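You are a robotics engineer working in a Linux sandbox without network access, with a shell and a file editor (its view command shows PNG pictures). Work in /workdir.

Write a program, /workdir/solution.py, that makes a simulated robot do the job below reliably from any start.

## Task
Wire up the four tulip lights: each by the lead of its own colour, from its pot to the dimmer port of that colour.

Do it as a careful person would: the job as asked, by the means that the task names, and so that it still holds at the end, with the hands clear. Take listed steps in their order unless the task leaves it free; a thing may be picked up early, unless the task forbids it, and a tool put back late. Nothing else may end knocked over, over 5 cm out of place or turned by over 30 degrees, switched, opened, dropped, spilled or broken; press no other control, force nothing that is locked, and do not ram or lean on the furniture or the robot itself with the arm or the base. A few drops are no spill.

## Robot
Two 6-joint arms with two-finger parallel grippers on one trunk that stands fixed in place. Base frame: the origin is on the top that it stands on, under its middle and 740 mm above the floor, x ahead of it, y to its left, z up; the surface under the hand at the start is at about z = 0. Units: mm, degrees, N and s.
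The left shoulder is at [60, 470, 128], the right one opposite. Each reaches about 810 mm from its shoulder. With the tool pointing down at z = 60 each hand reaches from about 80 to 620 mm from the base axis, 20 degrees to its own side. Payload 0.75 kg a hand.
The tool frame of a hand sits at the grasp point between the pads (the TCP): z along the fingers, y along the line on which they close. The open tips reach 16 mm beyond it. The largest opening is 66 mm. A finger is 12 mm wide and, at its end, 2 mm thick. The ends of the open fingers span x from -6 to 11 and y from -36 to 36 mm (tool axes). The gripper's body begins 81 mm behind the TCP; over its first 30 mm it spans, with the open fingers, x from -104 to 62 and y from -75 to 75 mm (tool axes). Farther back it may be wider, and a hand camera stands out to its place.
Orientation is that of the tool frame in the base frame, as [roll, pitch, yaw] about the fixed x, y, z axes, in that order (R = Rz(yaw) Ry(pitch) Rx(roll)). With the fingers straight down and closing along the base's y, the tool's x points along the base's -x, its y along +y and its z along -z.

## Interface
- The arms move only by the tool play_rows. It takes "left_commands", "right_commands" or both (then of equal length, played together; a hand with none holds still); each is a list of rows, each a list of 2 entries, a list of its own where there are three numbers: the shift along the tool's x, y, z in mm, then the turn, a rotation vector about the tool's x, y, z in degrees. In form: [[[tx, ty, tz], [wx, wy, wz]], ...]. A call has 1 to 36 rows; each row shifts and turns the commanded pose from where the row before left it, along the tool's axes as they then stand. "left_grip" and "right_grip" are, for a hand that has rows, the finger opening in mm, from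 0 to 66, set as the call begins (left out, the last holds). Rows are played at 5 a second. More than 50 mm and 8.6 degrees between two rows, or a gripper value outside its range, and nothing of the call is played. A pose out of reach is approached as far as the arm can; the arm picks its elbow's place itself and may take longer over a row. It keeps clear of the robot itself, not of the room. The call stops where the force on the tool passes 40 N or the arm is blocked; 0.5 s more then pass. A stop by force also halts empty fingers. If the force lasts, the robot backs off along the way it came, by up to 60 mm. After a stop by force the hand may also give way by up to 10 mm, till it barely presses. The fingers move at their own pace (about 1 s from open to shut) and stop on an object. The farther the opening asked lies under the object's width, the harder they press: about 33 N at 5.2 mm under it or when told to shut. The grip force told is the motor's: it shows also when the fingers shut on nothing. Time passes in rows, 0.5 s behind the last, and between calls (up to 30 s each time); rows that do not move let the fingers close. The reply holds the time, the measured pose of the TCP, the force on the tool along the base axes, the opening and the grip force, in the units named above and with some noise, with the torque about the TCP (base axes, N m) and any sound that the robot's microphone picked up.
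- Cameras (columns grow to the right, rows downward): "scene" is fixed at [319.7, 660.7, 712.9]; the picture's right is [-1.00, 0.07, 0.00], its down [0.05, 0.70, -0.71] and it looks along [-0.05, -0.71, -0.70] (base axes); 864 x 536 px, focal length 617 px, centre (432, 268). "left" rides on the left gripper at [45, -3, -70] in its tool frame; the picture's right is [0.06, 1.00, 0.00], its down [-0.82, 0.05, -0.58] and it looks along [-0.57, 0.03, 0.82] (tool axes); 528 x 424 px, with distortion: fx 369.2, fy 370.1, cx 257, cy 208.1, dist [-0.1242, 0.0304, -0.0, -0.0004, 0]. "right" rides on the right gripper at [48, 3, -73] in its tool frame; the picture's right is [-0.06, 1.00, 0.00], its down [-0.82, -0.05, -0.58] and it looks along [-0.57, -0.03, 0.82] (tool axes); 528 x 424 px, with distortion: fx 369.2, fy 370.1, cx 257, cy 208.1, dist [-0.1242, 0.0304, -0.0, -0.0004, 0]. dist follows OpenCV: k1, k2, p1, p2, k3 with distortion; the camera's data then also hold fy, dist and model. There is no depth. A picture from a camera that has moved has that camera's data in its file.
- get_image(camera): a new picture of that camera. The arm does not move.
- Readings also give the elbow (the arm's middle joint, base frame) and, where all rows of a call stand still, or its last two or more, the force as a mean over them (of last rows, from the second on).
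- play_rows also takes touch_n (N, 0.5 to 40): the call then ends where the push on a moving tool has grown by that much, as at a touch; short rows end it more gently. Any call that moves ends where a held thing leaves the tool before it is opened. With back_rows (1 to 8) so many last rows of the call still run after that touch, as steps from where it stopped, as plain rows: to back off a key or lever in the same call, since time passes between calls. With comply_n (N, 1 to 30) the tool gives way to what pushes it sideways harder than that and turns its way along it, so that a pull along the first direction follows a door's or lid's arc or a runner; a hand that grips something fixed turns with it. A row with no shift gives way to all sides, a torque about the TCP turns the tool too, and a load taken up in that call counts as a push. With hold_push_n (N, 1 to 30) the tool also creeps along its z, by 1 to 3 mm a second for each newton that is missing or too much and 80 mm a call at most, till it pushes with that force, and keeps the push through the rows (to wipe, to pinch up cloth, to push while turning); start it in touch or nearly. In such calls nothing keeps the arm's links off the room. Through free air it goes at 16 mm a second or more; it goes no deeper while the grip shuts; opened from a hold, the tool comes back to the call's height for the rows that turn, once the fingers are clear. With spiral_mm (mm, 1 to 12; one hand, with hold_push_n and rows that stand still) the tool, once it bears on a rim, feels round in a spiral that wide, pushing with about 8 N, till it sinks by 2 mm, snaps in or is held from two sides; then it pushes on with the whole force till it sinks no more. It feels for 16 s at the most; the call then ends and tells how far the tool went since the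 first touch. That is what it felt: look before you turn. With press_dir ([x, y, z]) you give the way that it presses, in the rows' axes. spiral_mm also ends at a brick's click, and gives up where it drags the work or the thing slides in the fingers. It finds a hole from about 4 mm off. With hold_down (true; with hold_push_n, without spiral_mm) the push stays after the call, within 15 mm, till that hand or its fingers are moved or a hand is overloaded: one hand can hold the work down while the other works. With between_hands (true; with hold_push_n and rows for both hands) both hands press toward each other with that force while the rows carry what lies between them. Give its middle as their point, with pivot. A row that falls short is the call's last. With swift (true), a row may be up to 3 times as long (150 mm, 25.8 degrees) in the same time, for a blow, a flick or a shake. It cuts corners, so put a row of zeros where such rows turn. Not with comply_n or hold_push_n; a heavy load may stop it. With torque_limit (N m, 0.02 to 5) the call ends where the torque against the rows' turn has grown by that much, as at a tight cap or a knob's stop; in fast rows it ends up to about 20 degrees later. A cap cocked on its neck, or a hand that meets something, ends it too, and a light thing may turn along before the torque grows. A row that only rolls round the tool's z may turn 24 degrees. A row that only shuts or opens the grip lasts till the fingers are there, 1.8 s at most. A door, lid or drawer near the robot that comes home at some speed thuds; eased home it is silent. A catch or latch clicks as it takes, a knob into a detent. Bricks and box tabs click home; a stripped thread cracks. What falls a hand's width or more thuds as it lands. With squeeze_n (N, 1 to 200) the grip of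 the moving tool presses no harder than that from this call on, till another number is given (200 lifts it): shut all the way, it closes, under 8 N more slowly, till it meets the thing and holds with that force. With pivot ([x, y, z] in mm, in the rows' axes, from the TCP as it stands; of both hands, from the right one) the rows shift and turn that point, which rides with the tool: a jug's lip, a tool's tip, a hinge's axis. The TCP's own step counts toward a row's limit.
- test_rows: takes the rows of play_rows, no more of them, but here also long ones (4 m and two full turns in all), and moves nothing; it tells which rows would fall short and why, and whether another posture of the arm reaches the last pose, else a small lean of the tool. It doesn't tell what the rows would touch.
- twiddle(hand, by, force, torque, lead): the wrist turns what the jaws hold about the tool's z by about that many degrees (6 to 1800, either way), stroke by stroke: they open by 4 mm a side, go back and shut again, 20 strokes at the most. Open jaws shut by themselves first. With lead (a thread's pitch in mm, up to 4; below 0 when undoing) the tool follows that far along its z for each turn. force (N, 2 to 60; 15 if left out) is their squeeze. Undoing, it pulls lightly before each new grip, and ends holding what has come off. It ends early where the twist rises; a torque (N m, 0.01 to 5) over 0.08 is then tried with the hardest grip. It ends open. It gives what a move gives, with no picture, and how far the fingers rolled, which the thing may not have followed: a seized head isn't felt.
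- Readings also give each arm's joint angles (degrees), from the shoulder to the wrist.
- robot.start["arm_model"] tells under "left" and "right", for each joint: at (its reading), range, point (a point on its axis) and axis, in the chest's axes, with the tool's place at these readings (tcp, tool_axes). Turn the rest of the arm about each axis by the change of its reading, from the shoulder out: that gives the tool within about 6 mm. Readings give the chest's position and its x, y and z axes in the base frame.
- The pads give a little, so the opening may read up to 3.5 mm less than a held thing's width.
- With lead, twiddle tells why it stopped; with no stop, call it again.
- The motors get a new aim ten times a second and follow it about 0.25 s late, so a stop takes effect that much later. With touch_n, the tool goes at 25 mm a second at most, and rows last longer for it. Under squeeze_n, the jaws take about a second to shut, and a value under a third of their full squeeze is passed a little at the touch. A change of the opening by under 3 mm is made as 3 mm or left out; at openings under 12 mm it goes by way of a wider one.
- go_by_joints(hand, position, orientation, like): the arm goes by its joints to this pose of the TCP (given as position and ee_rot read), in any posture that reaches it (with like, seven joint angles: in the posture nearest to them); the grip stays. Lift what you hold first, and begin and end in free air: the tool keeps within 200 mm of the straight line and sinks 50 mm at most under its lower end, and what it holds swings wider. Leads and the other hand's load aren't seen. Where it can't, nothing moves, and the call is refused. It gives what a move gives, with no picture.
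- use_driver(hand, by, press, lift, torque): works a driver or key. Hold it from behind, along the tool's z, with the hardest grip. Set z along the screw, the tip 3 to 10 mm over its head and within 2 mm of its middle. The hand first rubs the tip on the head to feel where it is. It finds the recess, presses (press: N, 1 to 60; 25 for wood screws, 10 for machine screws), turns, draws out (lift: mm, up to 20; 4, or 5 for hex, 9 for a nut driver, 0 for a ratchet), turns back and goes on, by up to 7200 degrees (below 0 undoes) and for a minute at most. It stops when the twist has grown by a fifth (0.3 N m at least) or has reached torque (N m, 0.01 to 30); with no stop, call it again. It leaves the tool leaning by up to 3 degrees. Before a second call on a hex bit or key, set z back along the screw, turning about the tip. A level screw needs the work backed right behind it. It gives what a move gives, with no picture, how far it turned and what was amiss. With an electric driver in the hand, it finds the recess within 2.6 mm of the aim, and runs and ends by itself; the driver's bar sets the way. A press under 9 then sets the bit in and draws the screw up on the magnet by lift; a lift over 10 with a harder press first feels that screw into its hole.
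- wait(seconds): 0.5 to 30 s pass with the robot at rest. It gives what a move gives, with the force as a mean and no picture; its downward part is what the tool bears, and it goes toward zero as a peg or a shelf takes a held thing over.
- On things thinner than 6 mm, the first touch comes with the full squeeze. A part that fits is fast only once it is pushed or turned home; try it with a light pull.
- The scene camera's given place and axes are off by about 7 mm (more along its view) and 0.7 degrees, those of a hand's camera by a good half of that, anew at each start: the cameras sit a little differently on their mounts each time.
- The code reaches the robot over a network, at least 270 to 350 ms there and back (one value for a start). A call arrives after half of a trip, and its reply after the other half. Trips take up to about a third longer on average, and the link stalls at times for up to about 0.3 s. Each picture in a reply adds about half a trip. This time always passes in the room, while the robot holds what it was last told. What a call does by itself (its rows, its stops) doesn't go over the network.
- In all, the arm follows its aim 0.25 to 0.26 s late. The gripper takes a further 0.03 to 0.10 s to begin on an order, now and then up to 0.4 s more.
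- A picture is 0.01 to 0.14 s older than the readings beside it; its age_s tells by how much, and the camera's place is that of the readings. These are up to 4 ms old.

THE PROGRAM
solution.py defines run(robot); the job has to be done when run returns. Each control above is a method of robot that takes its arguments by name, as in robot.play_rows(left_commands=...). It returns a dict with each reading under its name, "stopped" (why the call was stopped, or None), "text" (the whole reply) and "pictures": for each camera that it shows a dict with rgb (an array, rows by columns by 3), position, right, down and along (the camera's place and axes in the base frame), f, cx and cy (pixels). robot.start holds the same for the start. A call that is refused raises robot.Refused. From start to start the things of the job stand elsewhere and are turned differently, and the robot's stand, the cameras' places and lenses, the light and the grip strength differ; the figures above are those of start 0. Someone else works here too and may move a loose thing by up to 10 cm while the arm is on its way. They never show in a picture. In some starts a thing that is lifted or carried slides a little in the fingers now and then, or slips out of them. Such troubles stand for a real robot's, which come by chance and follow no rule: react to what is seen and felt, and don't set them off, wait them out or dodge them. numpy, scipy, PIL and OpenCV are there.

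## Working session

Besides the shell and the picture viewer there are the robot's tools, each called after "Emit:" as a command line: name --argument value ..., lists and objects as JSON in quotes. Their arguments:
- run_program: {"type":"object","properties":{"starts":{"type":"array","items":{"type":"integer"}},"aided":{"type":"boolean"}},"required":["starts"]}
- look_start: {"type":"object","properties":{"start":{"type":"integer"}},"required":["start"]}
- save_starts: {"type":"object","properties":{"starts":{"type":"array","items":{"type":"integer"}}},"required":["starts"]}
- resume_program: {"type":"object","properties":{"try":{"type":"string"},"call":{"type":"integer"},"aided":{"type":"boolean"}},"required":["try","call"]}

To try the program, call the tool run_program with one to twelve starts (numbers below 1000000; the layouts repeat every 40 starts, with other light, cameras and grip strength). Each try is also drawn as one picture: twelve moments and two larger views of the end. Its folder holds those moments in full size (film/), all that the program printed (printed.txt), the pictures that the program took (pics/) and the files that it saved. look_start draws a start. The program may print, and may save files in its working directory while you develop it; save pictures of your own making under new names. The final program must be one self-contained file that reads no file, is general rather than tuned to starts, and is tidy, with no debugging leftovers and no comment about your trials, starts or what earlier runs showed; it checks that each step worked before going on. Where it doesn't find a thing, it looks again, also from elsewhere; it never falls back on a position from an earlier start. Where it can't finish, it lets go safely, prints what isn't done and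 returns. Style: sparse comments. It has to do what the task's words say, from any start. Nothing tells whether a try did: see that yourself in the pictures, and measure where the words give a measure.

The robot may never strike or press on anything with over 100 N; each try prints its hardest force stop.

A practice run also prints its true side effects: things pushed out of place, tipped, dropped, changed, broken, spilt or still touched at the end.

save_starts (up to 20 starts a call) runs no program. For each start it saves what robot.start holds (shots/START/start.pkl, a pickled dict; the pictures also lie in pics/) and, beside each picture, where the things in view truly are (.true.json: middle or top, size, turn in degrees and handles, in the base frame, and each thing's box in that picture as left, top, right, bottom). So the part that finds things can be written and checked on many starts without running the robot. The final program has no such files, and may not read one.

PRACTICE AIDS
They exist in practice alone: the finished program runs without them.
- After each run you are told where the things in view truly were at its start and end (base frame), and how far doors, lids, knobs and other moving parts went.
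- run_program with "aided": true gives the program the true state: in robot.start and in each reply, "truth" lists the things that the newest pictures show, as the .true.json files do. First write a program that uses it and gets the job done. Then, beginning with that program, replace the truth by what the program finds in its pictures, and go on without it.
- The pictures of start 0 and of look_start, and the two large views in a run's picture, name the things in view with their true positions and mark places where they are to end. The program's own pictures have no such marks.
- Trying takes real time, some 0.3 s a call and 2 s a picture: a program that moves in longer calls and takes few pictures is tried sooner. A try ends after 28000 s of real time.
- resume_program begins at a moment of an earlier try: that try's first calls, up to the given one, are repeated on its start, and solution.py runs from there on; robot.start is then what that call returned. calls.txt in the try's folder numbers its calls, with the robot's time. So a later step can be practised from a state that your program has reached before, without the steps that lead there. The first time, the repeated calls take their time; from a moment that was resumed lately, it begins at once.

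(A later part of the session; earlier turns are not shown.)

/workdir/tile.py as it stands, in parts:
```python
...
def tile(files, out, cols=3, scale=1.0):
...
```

Emit:
run_program --starts '[2000,2041,2084,2126,2167,2208,2250,2294,2335,2376,2417,2459]'

```text
start 2000: the program ran to its end; ended at 703 s after 394 calls; force stops 1, the hardest at 40 N; side effects: none; picture: runs/043_start2000/film.png
truly, at the start (base frame, mm): red lead middle [308.0, 292.0, 3.0]; red plug middle [422.0, 304.0, 7.0], turned -102.0 degrees; red plug middle [406.0, 234.0, 7.0], turned -102.0 degrees; white lead middle [316.0, 156.0, 3.0]; white plug middle [426.0, 187.0, 7.0], turned -92.0 degrees; white plug middle [424.0, 116.0, 7.0], turned -92.0 degrees; yellow lead middle [245.0, -19.0, 3.0]; yellow plug middle [359.0, -28.0, 7.0], turned -112.0 degrees; yellow plug middle [331.0, -94.0, 7.0], turned -112.0 degrees; blue lead middle [184.0, -159.0, 3.0]; blue plug middle [298.0, -153.0, 7.0], turned -105.0 degrees; blue plug middle [279.0, -222.0, 7.0], turned -105.0 degrees
truly, at the end (base frame, mm): red lead middle [339.0, 166.0, 21.0]; red plug middle [436.0, 280.0, 45.0], turned -90.0 degrees; red plug middle [436.0, 51.0, 45.0], turned -89.0 degrees; white lead middle [338.0, 76.0, 19.0]; white plug middle [435.0, 185.0, 44.0], turned -89.0 degrees; white plug middle [436.0, -33.0, 45.0], turned -91.0 degrees; yellow lead middle [339.0, -18.0, 19.0]; yellow plug middle [436.0, 93.0, 45.0], turned -90.0 degrees; yellow plug middle [436.0, -125.0, 45.0], turned -90.0 degrees; blue lead middle [340.0, -105.0, 21.0]; blue plug middle [436.0, 9.0, 45.0], turned -90.0 degrees; blue plug middle [436.0, -220.0, 45.0], turned -90.0 degrees

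start 2041: the program ran to its end; ended at 687 s after 387 calls; force stops 3, the hardest at 40 N; side effects: none; picture: runs/043_start2041/film.png
truly, at the start (base frame, mm): red lead middle [196.0, 272.0, 3.0]; red plug middle [308.0, 297.0, 7.0], turned -95.0 degrees; red plug middle [301.0, 225.0, 7.0], turned -95.0 degrees; white lead middle [249.0, 95.0, 3.0]; white plug middle [362.0, 115.0, 7.0], turned -98.0 degrees; white plug middle [351.0, 44.0, 7.0], turned -98.0 degrees; yellow lead middle [227.0, -104.0, 3.0]; yellow plug middle [320.0, -38.0, 7.0], turned -73.0 degrees; yellow plug middle [341.0, -107.0, 7.0], turned -73.0 degrees; blue lead middle [205.0, -231.0, 3.0]; blue plug middle [309.0, -184.0, 7.0], turned -84.0 degrees; blue plug middle [317.0, -255.0, 7.0], turned -84.0 degrees
truly, at the end (base frame, mm): red lead middle [289.0, 165.0, 20.0]; red plug middle [386.0, 280.0, 45.0], turned -90.0 degrees; red plug middle [386.0, 51.0, 44.0], turned -90.0 degrees; white lead middle [289.0, 77.0, 19.0]; white plug middle [386.0, 185.0, 45.0], turned -90.0 degrees; white plug middle [386.0, -33.0, 45.0], turned -90.0 degrees; yellow lead middle [289.0, -18.0, 19.0]; yellow plug middle [386.0, 93.0, 45.0], turned -90.0 degrees; yellow plug middle [386.0, -125.0, 45.0], turned -90.0 degrees; blue lead middle [290.0, -106.0, 21.0]; blue plug middle [386.0, 9.0, 45.0], turned -90.0 degrees; blue plug middle [385.0, -220.0, 45.0], turned -90.0 degrees

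start 2084: the program ran to its end; ended at 635 s after 371 calls; force stops 0; side effects: none; picture: runs/043_start2084/film.png
truly, at the start (base frame, mm): red lead middle [240.0, 348.0, 3.0]; red plug middle [348.0, 313.0, 7.0], turned -126.0 degrees; red plug middle [306.0, 255.0, 7.0], turned -126.0 degrees; white lead middle [206.0, 164.0, 4.0]; white plug middle [320.0, 155.0, 7.0], turned -112.0 degrees; white plug middle [294.0, 90.0, 7.0], turned -113.0 degrees; yellow lead middle [269.0, 104.0, 3.0]; yellow plug middle [380.0, 75.0, 7.0], turned -123.0 degrees; yellow plug middle [341.0, 15.0, 7.0], turned -123.0 degrees; blue lead middle [237.0, -222.0, 3.0]; blue plug middle [351.0, -215.0, 7.0], turned -105.0 degrees; blue plug middle [333.0, -284.0, 7.0], turned -105.0 degrees
truly, at the end (base frame, mm): red lead middle [290.0, 164.0, 21.0]; red plug middle [386.0, 280.0, 45.0], turned -90.0 degrees; red plug middle [386.0, 51.0, 45.0], turned -90.0 degrees; white lead middle [289.0, 73.0, 19.0]; white plug middle [386.0, 185.0, 45.0], turned -90.0 degrees; white plug middle [386.0, -33.0, 45.0], turned -90.0 degrees; yellow lead middle [290.0, -14.0, 19.0]; yellow plug middle [386.0, 93.0, 45.0], turned -89.0 degrees; yellow plug middle [386.0, -125.0, 45.0], turned -90.0 degrees; blue lead middle [290.0, -104.0, 20.0]; blue plug middle [386.0, 9.0, 45.0], turned -90.0 degrees; blue plug middle [386.0, -220.0, 45.0], turned -90.0 degrees

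start 2126: the program ran to its end; ended at 617 s after 367 calls; force stops 1, the hardest at 40 N; side effects: none; picture: runs/043_start2126/film.png
truly, at the start (base frame, mm): red lead middle [292.0, 247.0, 3.0]; red plug middle [393.0, 301.0, 7.0], turned -80.0 degrees; red plug middle [405.0, 231.0, 7.0], turned -80.0 degrees; white lead middle [305.0, 86.0, 3.0]; white plug middle [418.0, 69.0, 7.0], turned -117.0 degrees; white plug middle [386.0, 5.0, 7.0], turned -117.0 degrees; yellow lead middle [241.0, -41.0, 3.0]; yellow plug middle [355.0, -53.0, 7.0], turned -115.0 degrees; yellow plug middle [325.0, -119.0, 7.0], turned -115.0 degrees; blue lead middle [314.0, -197.0, 3.0]; blue plug middle [399.0, -121.0, 7.0], turned -66.0 degrees; blue plug middle [428.0, -186.0, 7.0], turned -66.0 degrees
truly, at the end (base frame, mm): red lead middle [340.0, 115.0, 21.0]; red plug middle [436.0, 230.0, 45.0], turned -90.0 degrees; red plug middle [436.0, 1.0, 45.0], turned -90.0 degrees; white lead middle [339.0, 27.0, 19.0]; white plug middle [436.0, 135.0, 45.0], turned -90.0 degrees; white plug middle [436.0, -83.0, 45.0], turned -90.0 degrees; yellow lead middle [338.0, -68.0, 20.0]; yellow plug middle [436.0, 43.0, 45.0], turned -90.0 degrees; yellow plug middle [436.0, -175.0, 45.0], turned -90.0 degrees; blue lead middle [340.0, -156.0, 20.0]; blue plug middle [436.0, -41.0, 45.0], turned -90.0 degrees; blue plug middle [436.0, -270.0, 45.0], turned -90.0 degrees

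start 2167: the program ran to its end; ended at 606 s after 367 calls; force stops 0; side effects: none; picture: runs/043_start2167/film.png
truly, at the start (base frame, mm): red lead middle [261.0, 251.0, 3.0]; red plug middle [364.0, 300.0, 7.0], turned -83.0 degrees; red plug middle [373.0, 229.0, 7.0], turned -83.0 degrees; white lead middle [227.0, 86.0, 3.0]; white plug middle [341.0, 99.0, 7.0], turned -102.0 degrees; white plug middle [326.0, 28.0, 7.0], turned -102.0 degrees; yellow lead middle [208.0, -92.0, 3.0]; yellow plug middle [304.0, -29.0, 7.0], turned -75.0 degrees; yellow plug middle [322.0, -98.0, 7.0], turned -75.0 degrees; blue lead middle [187.0, -188.0, 4.0]; blue plug middle [293.0, -145.0, 7.0], turned -86.0 degrees; blue plug middle [298.0, -216.0, 7.0], turned -87.0 degrees
truly, at the end (base frame, mm): red lead middle [289.0, 165.0, 22.0]; red plug middle [386.0, 280.0, 45.0], turned -89.0 degrees; red plug middle [386.0, 51.0, 45.0], turned -90.0 degrees; white lead middle [289.0, 79.0, 19.0]; white plug middle [386.0, 185.0, 45.0], turned -90.0 degrees; white plug middle [386.0, -33.0, 45.0], turned -90.0 degrees; yellow lead middle [288.0, -18.0, 20.0]; yellow plug middle [386.0, 93.0, 45.0], turned -89.0 degrees; yellow plug middle [386.0, -125.0, 45.0], turned -90.0 degrees; blue lead middle [290.0, -106.0, 21.0]; blue plug middle [385.0, 9.0, 45.0], turned -90.0 degrees; blue plug middle [386.0, -220.0, 45.0], turned -90.0 degrees

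start 2208: the program ran to its end; ended at 771 s after 441 calls; force stops 0; side effects: none; picture: runs/043_start2208/film.png
truly, at the start (base frame, mm): red lead middle [251.0, 229.0, 3.0]; red plug middle [365.0, 223.0, 7.0], turned -111.0 degrees; red plug middle [339.0, 156.0, 7.0], turned -111.0 degrees; white lead middle [164.0, 13.0, 3.0]; white plug middle [267.0, 64.0, 7.0], turned -81.0 degrees; white plug middle [277.0, -7.0, 7.0], turned -81.0 degrees; yellow lead middle [240.0, -167.0, 3.0]; yellow plug middle [322.0, -89.0, 7.0], turned -64.0 degrees; yellow plug middle [354.0, -154.0, 7.0], turned -66.0 degrees; blue lead middle [255.0, -277.0, 4.0]; blue plug middle [356.0, -223.0, 7.0], turned -80.0 degrees; blue plug middle [368.0, -295.0, 7.0], turned -81.0 degrees
truly, at the end (base frame, mm): red lead middle [289.0, 116.0, 22.0]; red plug middle [385.0, 230.0, 45.0], turned -89.0 degrees; red plug middle [386.0, 1.0, 45.0], turned -90.0 degrees; white lead middle [290.0, 31.0, 18.0]; white plug middle [386.0, 135.0, 45.0], turned -90.0 degrees; white plug middle [386.0, -83.0, 45.0], turned -91.0 degrees; yellow lead middle [306.0, -52.0, 25.0]; yellow plug middle [386.0, 43.0, 45.0], turned -90.0 degrees; yellow plug middle [386.0, -175.0, 45.0], turned -91.0 degrees; blue lead middle [291.0, -155.0, 19.0]; blue plug middle [386.0, -41.0, 45.0], turned -91.0 degrees; blue plug middle [385.0, -269.0, 44.0], turned -91.0 degrees

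start 2250: the program ran to its end; ended at 666 s after 383 calls; force stops 2, the hardest at 40 N; side effects: none; picture: runs/043_start2250/film.png
truly, at the start (base frame, mm): red lead middle [220.0, 192.0, 3.0]; red plug middle [335.0, 201.0, 7.0], turned -104.0 degrees; red plug middle [316.0, 131.0, 7.0], turned -104.0 degrees; white lead middle [306.0, 115.0, 3.0]; white plug middle [420.0, 101.0, 7.0], turned -115.0 degrees; white plug middle [389.0, 36.0, 7.0], turned -115.0 degrees; yellow lead middle [256.0, -155.0, 3.0]; yellow plug middle [359.0, -105.0, 7.0], turned -83.0 degrees; yellow plug middle [368.0, -176.0, 7.0], turned -83.0 degrees; blue lead middle [307.0, -213.0, 5.0]; blue plug middle [419.0, -246.0, 7.0], turned -126.0 degrees; blue plug middle [378.0, -303.0, 7.0], turned -126.0 degrees
truly, at the end (base frame, mm): red lead middle [340.0, 116.0, 19.0]; red plug middle [436.0, 230.0, 45.0], turned -89.0 degrees; red plug middle [436.0, 1.0, 45.0], turned -90.0 degrees; white lead middle [339.0, 27.0, 20.0]; white plug middle [436.0, 135.0, 45.0], turned -90.0 degrees; white plug middle [435.0, -83.0, 46.0], turned -90.0 degrees; yellow lead middle [337.0, -68.0, 23.0]; yellow plug middle [436.0, 43.0, 45.0], turned -90.0 degrees; yellow plug middle [436.0, -175.0, 45.0], turned -91.0 degrees; blue lead middle [338.0, -154.0, 21.0]; blue plug middle [436.0, -41.0, 45.0], turned -89.0 degrees; blue plug middle [436.0, -270.0, 45.0], turned -90.0 degrees

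start 2294: the program ran to its end; ended at 656 s after 385 calls; force stops 0; side effects: none; picture: runs/043_start2294/film.png
truly, at the start (base frame, mm): red lead middle [89.0, 172.0, 3.0]; red plug middle [203.0, 182.0, 7.0], turned -103.0 degrees; red plug middle [187.0, 112.0, 7.0], turned -103.0 degrees; white lead middle [149.0, -71.0, 4.0]; white plug middle [248.0, -4.0, 7.0], turned -71.0 degrees; white plug middle [259.0, -75.0, 7.0], turned -73.0 degrees; yellow lead middle [208.0, -161.0, 3.0]; yellow plug middle [314.0, -118.0, 7.0], turned -86.0 degrees; yellow plug middle [319.0, -190.0, 7.0], turned -88.0 degrees; blue lead middle [93.0, -183.0, 3.0]; blue plug middle [211.0, -159.0, 7.0], turned -92.0 degrees; blue plug middle [190.0, -250.0, 7.0], turned -107.0 degrees
truly, at the end (base frame, mm): red lead middle [240.0, 65.0, 21.0]; red plug middle [336.0, 180.0, 45.0], turned -90.0 degrees; red plug middle [336.0, -49.0, 45.0], turned -90.0 degrees; white lead middle [239.0, -23.0, 19.0]; white plug middle [336.0, 85.0, 45.0], turned -90.0 degrees; white plug middle [336.0, -133.0, 45.0], turned -90.0 degrees; yellow lead middle [238.0, -120.0, 20.0]; yellow plug middle [336.0, -7.0, 45.0], turned -90.0 degrees; yellow plug middle [336.0, -225.0, 45.0], turned -91.0 degrees; blue lead middle [240.0, -205.0, 18.0]; blue plug middle [335.0, -91.0, 44.0], turned -92.0 degrees; blue plug middle [336.0, -320.0, 45.0], turned -91.0 degrees

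start 2335: the program ran to its end; ended at 677 s after 375 calls; force stops 0; side effects: none; picture: runs/043_start2335/film.png
truly, at the start (base frame, mm): red lead middle [287.0, 280.0, 3.0]; red plug middle [398.0, 305.0, 7.0], turned -95.0 degrees; red plug middle [392.0, 234.0, 7.0], turned -95.0 degrees; white lead middle [225.0, 88.0, 3.0]; white plug middle [338.0, 106.0, 7.0], turned -99.0 degrees; white plug middle [327.0, 35.0, 7.0], turned -99.0 degrees; yellow lead middle [283.0, -70.0, 4.0]; yellow plug middle [396.0, -46.0, 7.0], turned -97.0 degrees; yellow plug middle [387.0, -118.0, 7.0], turned -95.0 degrees; blue lead middle [295.0, -157.0, 3.0]; blue plug middle [404.0, -191.0, 7.0], turned -125.0 degrees; blue plug middle [363.0, -249.0, 7.0], turned -125.0 degrees
truly, at the end (base frame, mm): red lead middle [339.0, 166.0, 21.0]; red plug middle [435.0, 51.0, 44.0], turned -90.0 degrees; white lead middle [339.0, 76.0, 19.0]; white plug middle [435.0, 185.0, 44.0], turned -89.0 degrees; white plug middle [436.0, -33.0, 45.0], turned -90.0 degrees; yellow lead middle [339.0, -16.0, 19.0]; yellow plug middle [436.0, 93.0, 45.0], turned -90.0 degrees; yellow plug middle [436.0, -125.0, 45.0], turned -90.0 degrees; blue lead middle [340.0, -104.0, 20.0]; blue plug middle [436.0, 9.0, 45.0], turned -90.0 degrees; blue plug middle [436.0, -220.0, 45.0], turned -90.0 degrees

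start 2376: the program ran to its end; ended at 618 s after 358 calls; force stops 0; side effects: none; picture: runs/043_start2376/film.png
truly, at the start (base frame, mm): red lead middle [184.0, 156.0, 3.0]; red plug middle [270.0, 231.0, 7.0], turned -67.0 degrees; red plug middle [298.0, 165.0, 7.0], turned -67.0 degrees; white lead middle [265.0, 98.0, 3.0]; white plug middle [372.0, 159.0, 7.0], turned -100.0 degrees; white plug middle [359.0, 89.0, 7.0], turned -100.0 degrees; yellow lead middle [262.0, -147.0, 3.0]; yellow plug middle [347.0, -70.0, 7.0], turned -66.0 degrees; yellow plug middle [376.0, -135.0, 7.0], turned -66.0 degrees; blue lead middle [230.0, -278.0, 3.0]; blue plug middle [317.0, -205.0, 7.0], turned -68.0 degrees; blue plug middle [344.0, -272.0, 7.0], turned -68.0 degrees
truly, at the end (base frame, mm): red lead middle [290.0, 116.0, 20.0]; red plug middle [386.0, 230.0, 45.0], turned -90.0 degrees; red plug middle [386.0, 1.0, 45.0], turned -90.0 degrees; white lead middle [291.0, 9.0, 21.0]; white plug middle [386.0, 135.0, 45.0], turned -90.0 degrees; white plug middle [385.0, -82.0, 45.0], turned -92.0 degrees; yellow lead middle [289.0, -67.0, 19.0]; yellow plug middle [386.0, 43.0, 45.0], turned -90.0 degrees; yellow plug middle [386.0, -175.0, 45.0], turned -90.0 degrees; blue lead middle [290.0, -155.0, 21.0]; blue plug middle [386.0, -41.0, 45.0], turned -90.0 degrees; blue plug middle [386.0, -270.0, 45.0], turned -90.0 degrees

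start 2417: the program ran to its end; ended at 673 s after 393 calls; force stops 2, the hardest at 40 N; side effects: none; picture: runs/043_start2417/film.png
truly, at the start (base frame, mm): red lead middle [213.0, 166.0, 3.0]; red plug middle [327.0, 160.0, 7.0], turned -112.0 degrees; red plug middle [301.0, 93.0, 7.0], turned -112.0 degrees; white lead middle [271.0, 18.0, 3.0]; white plug middle [366.0, 81.0, 7.0], turned -74.0 degrees; white plug middle [386.0, 12.0, 7.0], turned -74.0 degrees; yellow lead middle [271.0, -175.0, 3.0]; yellow plug middle [384.0, -155.0, 7.0], turned -98.0 degrees; yellow plug middle [374.0, -226.0, 7.0], turned -98.0 degrees; blue lead middle [273.0, -311.0, 3.0]; blue plug middle [385.0, -287.0, 7.0], turned -96.0 degrees; blue plug middle [377.0, -358.0, 7.0], turned -96.0 degrees
truly, at the end (base frame, mm): red lead middle [339.0, 65.0, 20.0]; red plug middle [436.0, 180.0, 45.0], turned -90.0 degrees; red plug middle [435.0, -49.0, 44.0], turned -90.0 degrees; white lead middle [339.0, -23.0, 19.0]; white plug middle [436.0, 85.0, 45.0], turned -90.0 degrees; white plug middle [436.0, -133.0, 45.0], turned -91.0 degrees; yellow lead middle [338.0, -117.0, 19.0]; yellow plug middle [436.0, -7.0, 45.0], turned -90.0 degrees; yellow plug middle [436.0, -225.0, 45.0], turned -91.0 degrees; blue lead middle [340.0, -205.0, 21.0]; blue plug middle [436.0, -91.0, 45.0], turned -91.0 degrees; blue plug middle [436.0, -320.0, 45.0], turned -90.0 degrees

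start 2459: the program ran to its end; ended at 704 s after 400 calls; force stops 0; side effects: none; picture: runs/043_start2459/film.png
truly, at the start (base frame, mm): red lead middle [309.0, 370.0, 3.0]; red plug middle [421.0, 345.0, 7.0], turned -121.0 degrees; red plug middle [384.0, 283.0, 7.0], turned -121.0 degrees; white lead middle [247.0, 136.0, 3.0]; white plug middle [361.0, 147.0, 7.0], turned -103.0 degrees; white plug middle [345.0, 77.0, 7.0], turned -103.0 degrees; yellow lead middle [244.0, -23.0, 3.0]; yellow plug middle [344.0, 32.0, 7.0], turned -79.0 degrees; yellow plug middle [357.0, -38.0, 7.0], turned -79.0 degrees; blue lead middle [269.0, -200.0, 3.0]; blue plug middle [383.0, -211.0, 7.0], turned -114.0 degrees; blue plug middle [354.0, -277.0, 7.0], turned -114.0 degrees
truly, at the end (base frame, mm): red lead middle [340.0, 164.0, 20.0]; red plug middle [436.0, 280.0, 45.0], turned -90.0 degrees; red plug middle [436.0, 51.0, 45.0], turned -90.0 degrees; white lead middle [338.0, 76.0, 20.0]; white plug middle [436.0, 185.0, 45.0], turned -90.0 degrees; white plug middle [435.0, -33.0, 44.0], turned -91.0 degrees; yellow lead middle [338.0, -18.0, 19.0]; yellow plug middle [435.0, 93.0, 45.0], turned -89.0 degrees; yellow plug middle [436.0, -125.0, 45.0], turned -91.0 degrees; blue lead middle [340.0, -103.0, 21.0]; blue plug middle [436.0, 9.0, 45.0], turned -90.0 degrees; blue plug middle [436.0, -220.0, 45.0], turned -91.0 degrees
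```

```bash
cd /workdir; wc -c runs/043_*/printed.txt | head -14; cat tile.py; ls runs/043_start2335/pics | tail -10; python3 - <<'E'
import glob, cv2, numpy as np
P = sorted(glob.glob('runs/043_start2335/pics/*.png') + glob.glob('runs/043_start2335/pics/*.jpg'))
print(len(P), P[-4:])
E
python3 tile.py 3 0.85 $(ls runs/043_start2335/pics/*.png | tail -4) $(ls runs/043_start2335/film/*.png | tail -2)
```

```text
0 runs/043_start2000/printed.txt
0 runs/043_start2041/printed.txt
0 runs/043_start2084/printed.txt
0 runs/043_start2126/printed.txt
0 runs/043_start2167/printed.txt
0 runs/043_start2208/printed.txt
0 runs/043_start2250/printed.txt
0 runs/043_start2294/printed.txt
0 runs/043_start2335/printed.txt
0 runs/043_start2376/printed.txt
0 runs/043_start2417/printed.txt
0 runs/043_start2459/printed.txt
0 total
import sys, cv2, numpy as np
def tile(files, out, cols=3, scale=1.0):
    ims=[]
    for f in files:
        im=cv2.imread(f) if isinstance(f,str) else f
        im=cv2.resize(im,(int(528*scale),int(424*scale)),interpolation=cv2.INTER_CUBIC if scale>1 else cv2.INTER_AREA)
        if isinstance(f,str): cv2.putText(im,f.split('/')[-1][:-4],(4,14),0,0.5,(0,255,255),1)
        ims.append(im)
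    while len(ims)%cols: ims.append(np.zeros_like(ims[0]))
    cv2.imwrite(out,np.vstack([np.hstack(ims[i:i+cols]) for i in range(0,len(ims),cols)]))
if __name__=='__main__':
    tile(sys.argv[3:],'/workdir/tmp/t.png',int(sys.argv[1]),float(sys.argv[2]))
411_right.json
411_right.png
414_left.json
414_left.png
416_left.json
416_left.png
420_right.json
420_right.png
422_right.json
422_right.png
101 ['runs/043_start2335/pics/414_left.png', 'runs/043_start2335/pics/416_left.png', 'runs/043_start2335/pics/420_right.png', 'runs/043_start2335/pics/422_right.png']
```

View /workdir/runs/043_start2335/film.png

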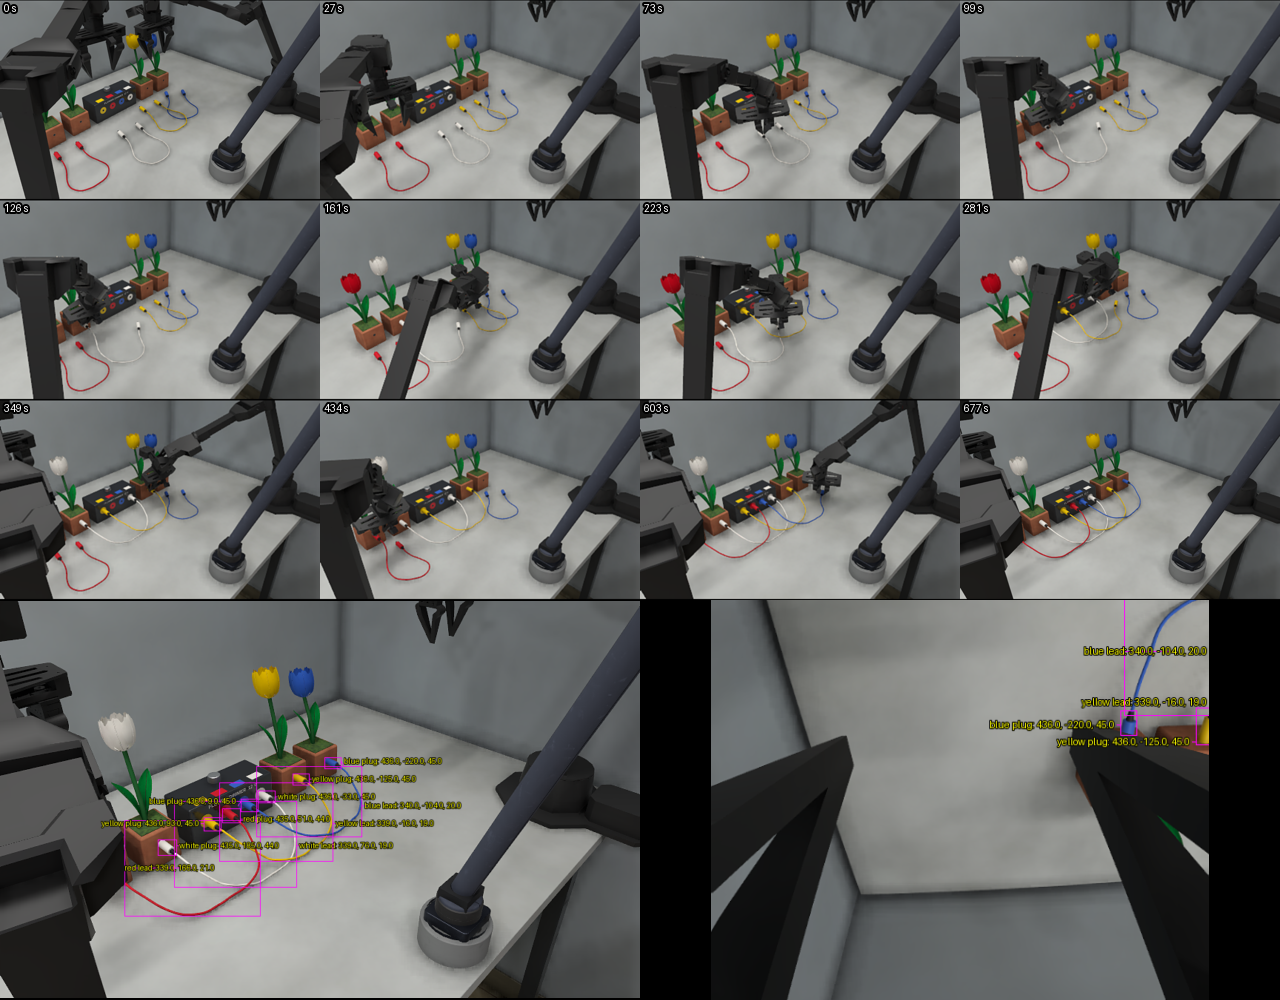

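```bash
cd /workdir; python3 tile.py 2 1.2 $(ls runs/043_start2335/pics/*.png | tail -4)
```

```text
(no output)
```

View /workdir/tmp/t.png

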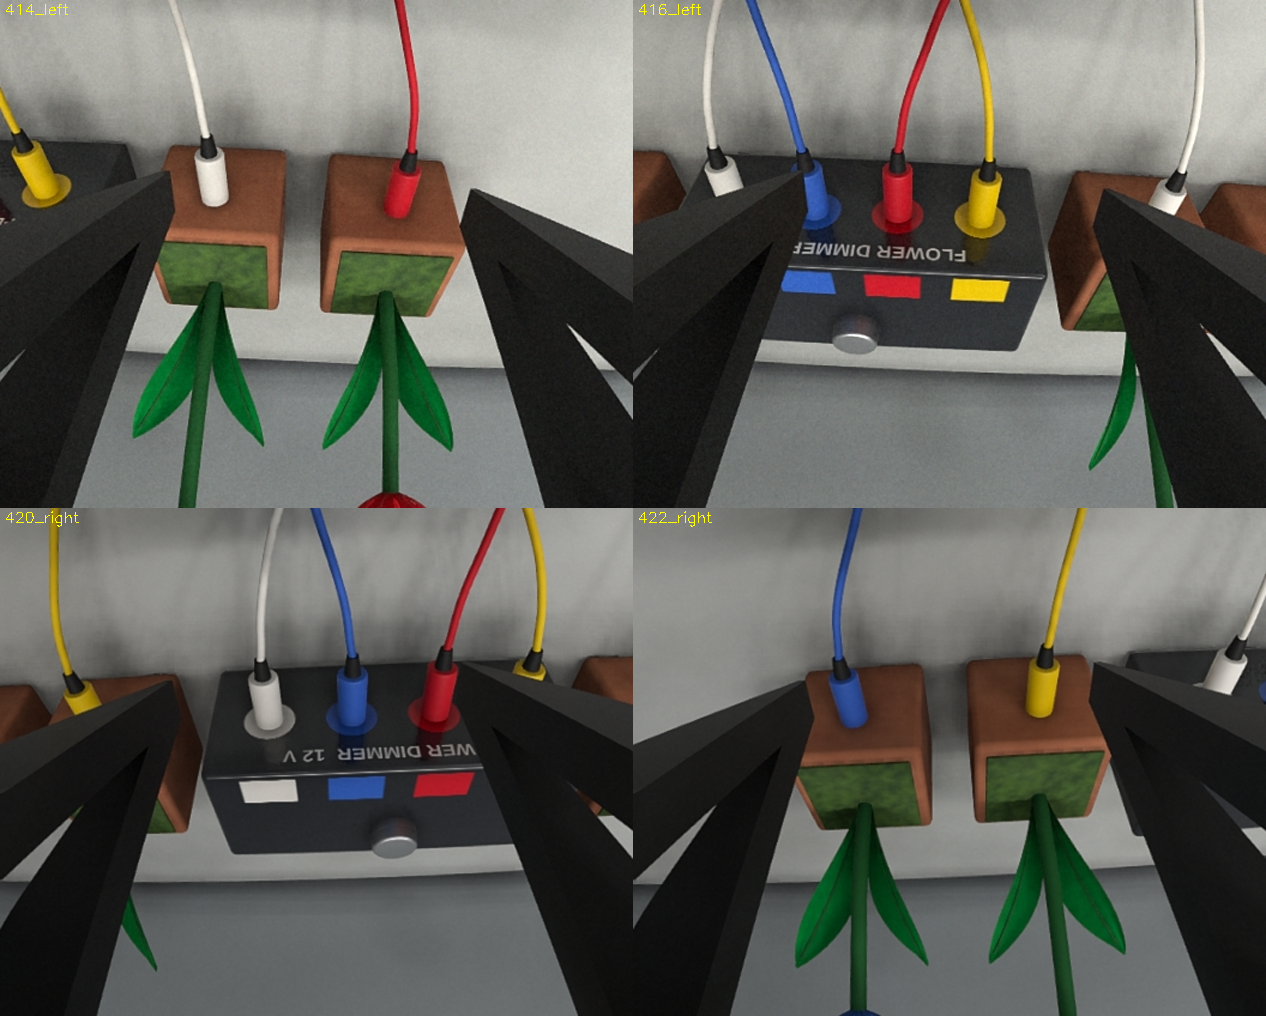

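```bash
cd /workdir; for r in runs/042_* runs/043_*; do echo -n "$r: "; grep go_by $r/calls.txt | awk '{printf "%s ", $1}'; echo; done; cut -d' ' -f4- runs/043_start2208/calls.txt | sort | uniq -c; python3 - <<'E'
import glob, cv2, numpy as np, sys
from tile import tile
ims = []
for r in sorted(glob.glob('runs/042_*') + glob.glob('runs/043_*')):
    if '2335' in r: continue
    for f in sorted(glob.glob(r + '/pics/*.png'))[-4:]:
        im = cv2.imread(f)[20:280, 100:424]
        im = cv2.resize(im, (528, 424)); cv2.putText(im, r[-4:], (4, 40), 0, 1.5, (0, 255, 255), 3); ims.append(im)
tile(ims, 'tmp/t.png', 8, .4)
E
```

```text
runs/042_start1003: 2 4 
runs/043_start2000: 2 4 
runs/043_start2041: 2 4 
runs/043_start2084: 2 4 
runs/043_start2126: 2 4 
runs/043_start2167: 2 4 
runs/043_start2208: 2 4 185 
runs/043_start2250: 2 4 
runs/043_start2294: 2 4 
runs/043_start2335: 2 4 
runs/043_start2376: 2 4 
runs/043_start2417: 2 4 
runs/043_start2459: 2 4 
    114 get_image
      3 go_by_joints
    324 play_rows
```

View /workdir/tmp/t.png

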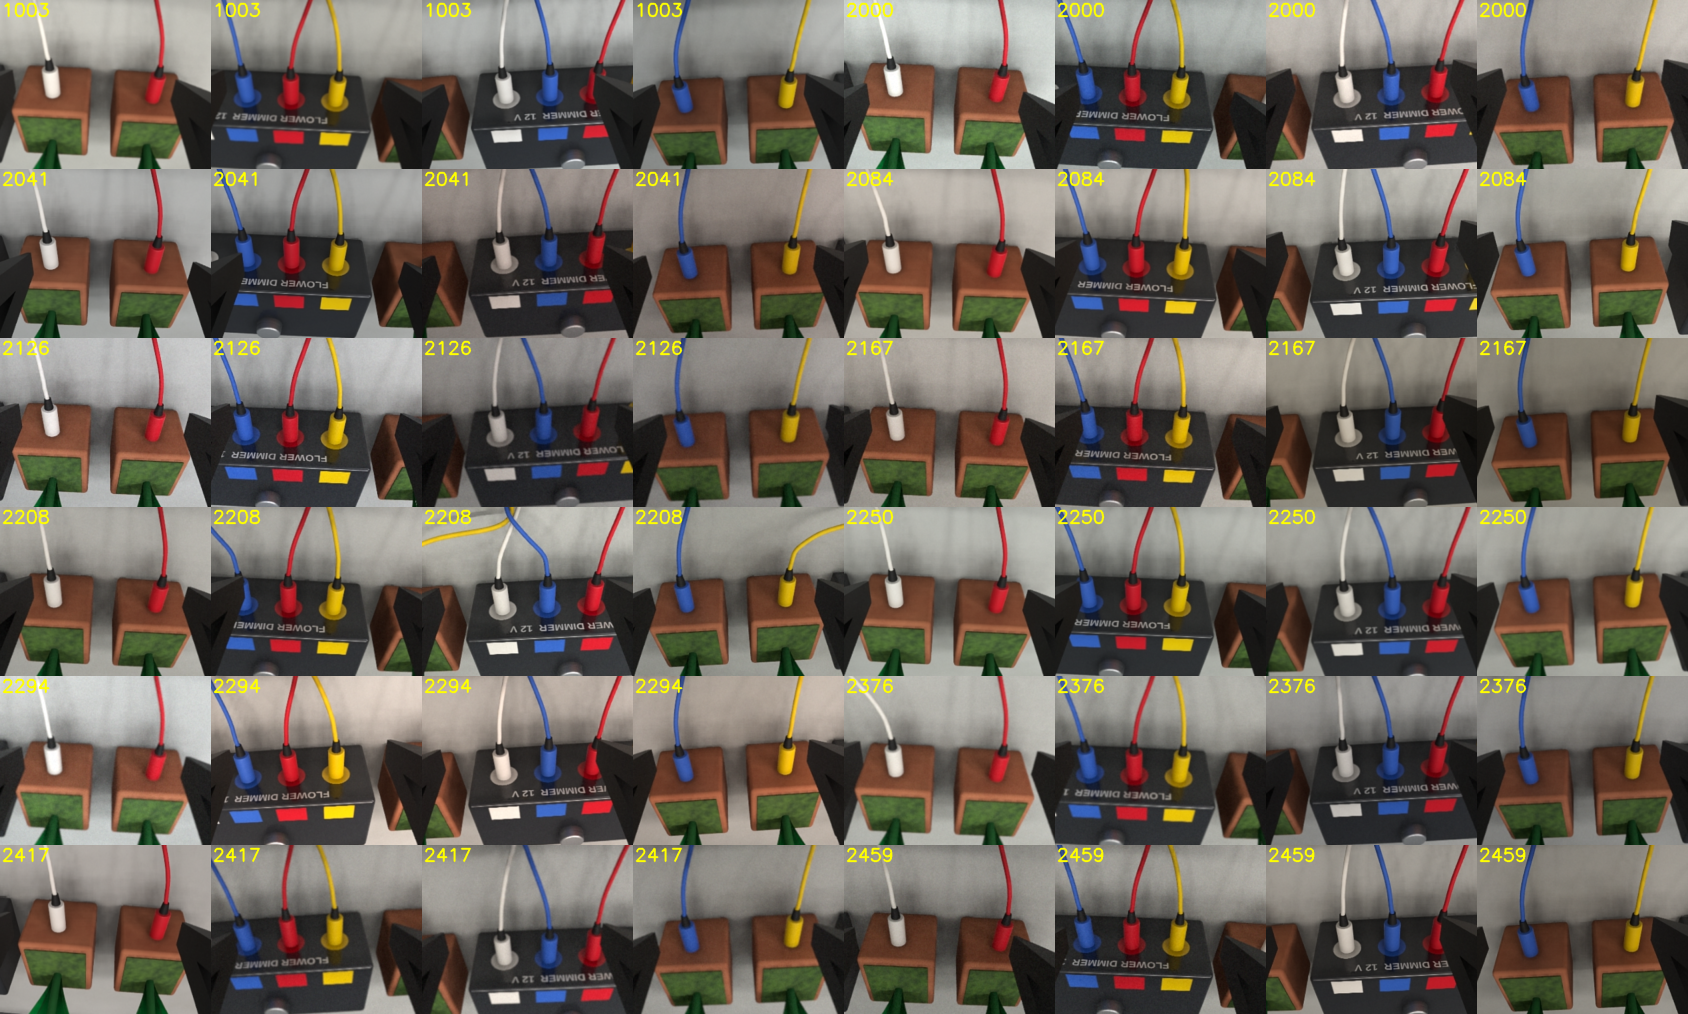

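```bash
cd /workdir; sed -n 165,200p runs/043_start2208/calls.txt | tr '\n' ';'; echo; ls runs/043_start2208/pics/*.png | awk -F/ '{print $NF}' | tr '\n' ' '; 
```

```text
165 296.0 s play_rows;166 297.3 s play_rows;167 297.6 s get_image;168 299.3 s play_rows;169 301.5 s play_rows;170 301.9 s get_image;171 304.6 s play_rows;172 304.9 s get_image;173 309.3 s play_rows;174 309.7 s get_image;175 312.7 s play_rows;176 314.3 s play_rows;177 317.0 s play_rows;178 319.1 s play_rows;179 320.5 s play_rows;180 320.8 s get_image;181 323.5 s play_rows;182 324.6 s play_rows;183 326.1 s play_rows;184 326.5 s get_image;185 328.3 s go_by_joints;186 329.8 s play_rows;187 332.1 s play_rows;188 337.4 s play_rows;189 341.1 s play_rows;190 341.4 s get_image;191 344.1 s play_rows;192 344.4 s get_image;193 350.7 s play_rows;194 355.5 s play_rows;195 355.9 s get_image;196 358.7 s play_rows;197 361.4 s play_rows;198 363.6 s play_rows;199 365.7 s play_rows;200 367.1 s play_rows;
000_left.png 000_right.png 000_scene.png 009_left.png 011_left.png 014_left.png 016_left.png 019_left.png 021_left.png 027_right.png 029_right.png 032_right.png 034_right.png 037_right.png 039_right.png 043_left.png 051_left.png 055_left.png 060_left.png 064_left.png 074_left.png 076_left.png 081_left.png 084_left.png 087_left.png 091_right.png 098_right.png 102_right.png 105_right.png 111_right.png 122_right.png 124_right.png 126_right.png 131_right.png 134_right.png 137_right.png 141_left.png 148_left.png 151_left.png 159_left.png 163_right.png 171_right.png 174_right.png 178_right.png 182_right.png 192_right.png 194_right.png 196_right.png 200_right.png 204_right.png 206_right.png 208_right.png 215_right.png 219_right.png 226_left.png 228_left.png 232_right.png 238_right.png 242_right.png 247_right.png 252_right.png 260_right.png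 262_right.png 264_right.png 266_right.png 268_right.png 272_right.png 276_right.png 278_right.png 280_right.png 282_right.png 289_right.png 303_left.png 310_left.png 322_left.png 325_left.png 328_left.png 330_left.png 340_left.png 342_left.png 344_left.png 346_left.png 350_left.png 353_left.png 355_left.png 358_left.png 363_left.png 366_left.png 370_left.png 378_left.png 387_left.png 392_left.png 396_left.png 398_left.png 401_right.png 407_right.png 410_right.png 414_right.png 417_right.png 430_right.png 433_right.png 435_right.png 438_right.png 444_right.png 447_right.png 451_right.png 459_right.png 467_right.png 469_right.png 471_right.png 473_right.png 477_right.png 480_right.png 484_left.png 486_left.png 489_right.png 491_right.png 
```

```bash
cd /workdir; n=$(head -184 runs/043_start2208/calls.txt | grep -c get_image); F=$(ls runs/043_start2208/pics/*.png | grep -v 000_ | sed -n "$((n-4)),$((n+7))p"); python3 tile.py 4 .8 $F
```

```text
(no output)
```

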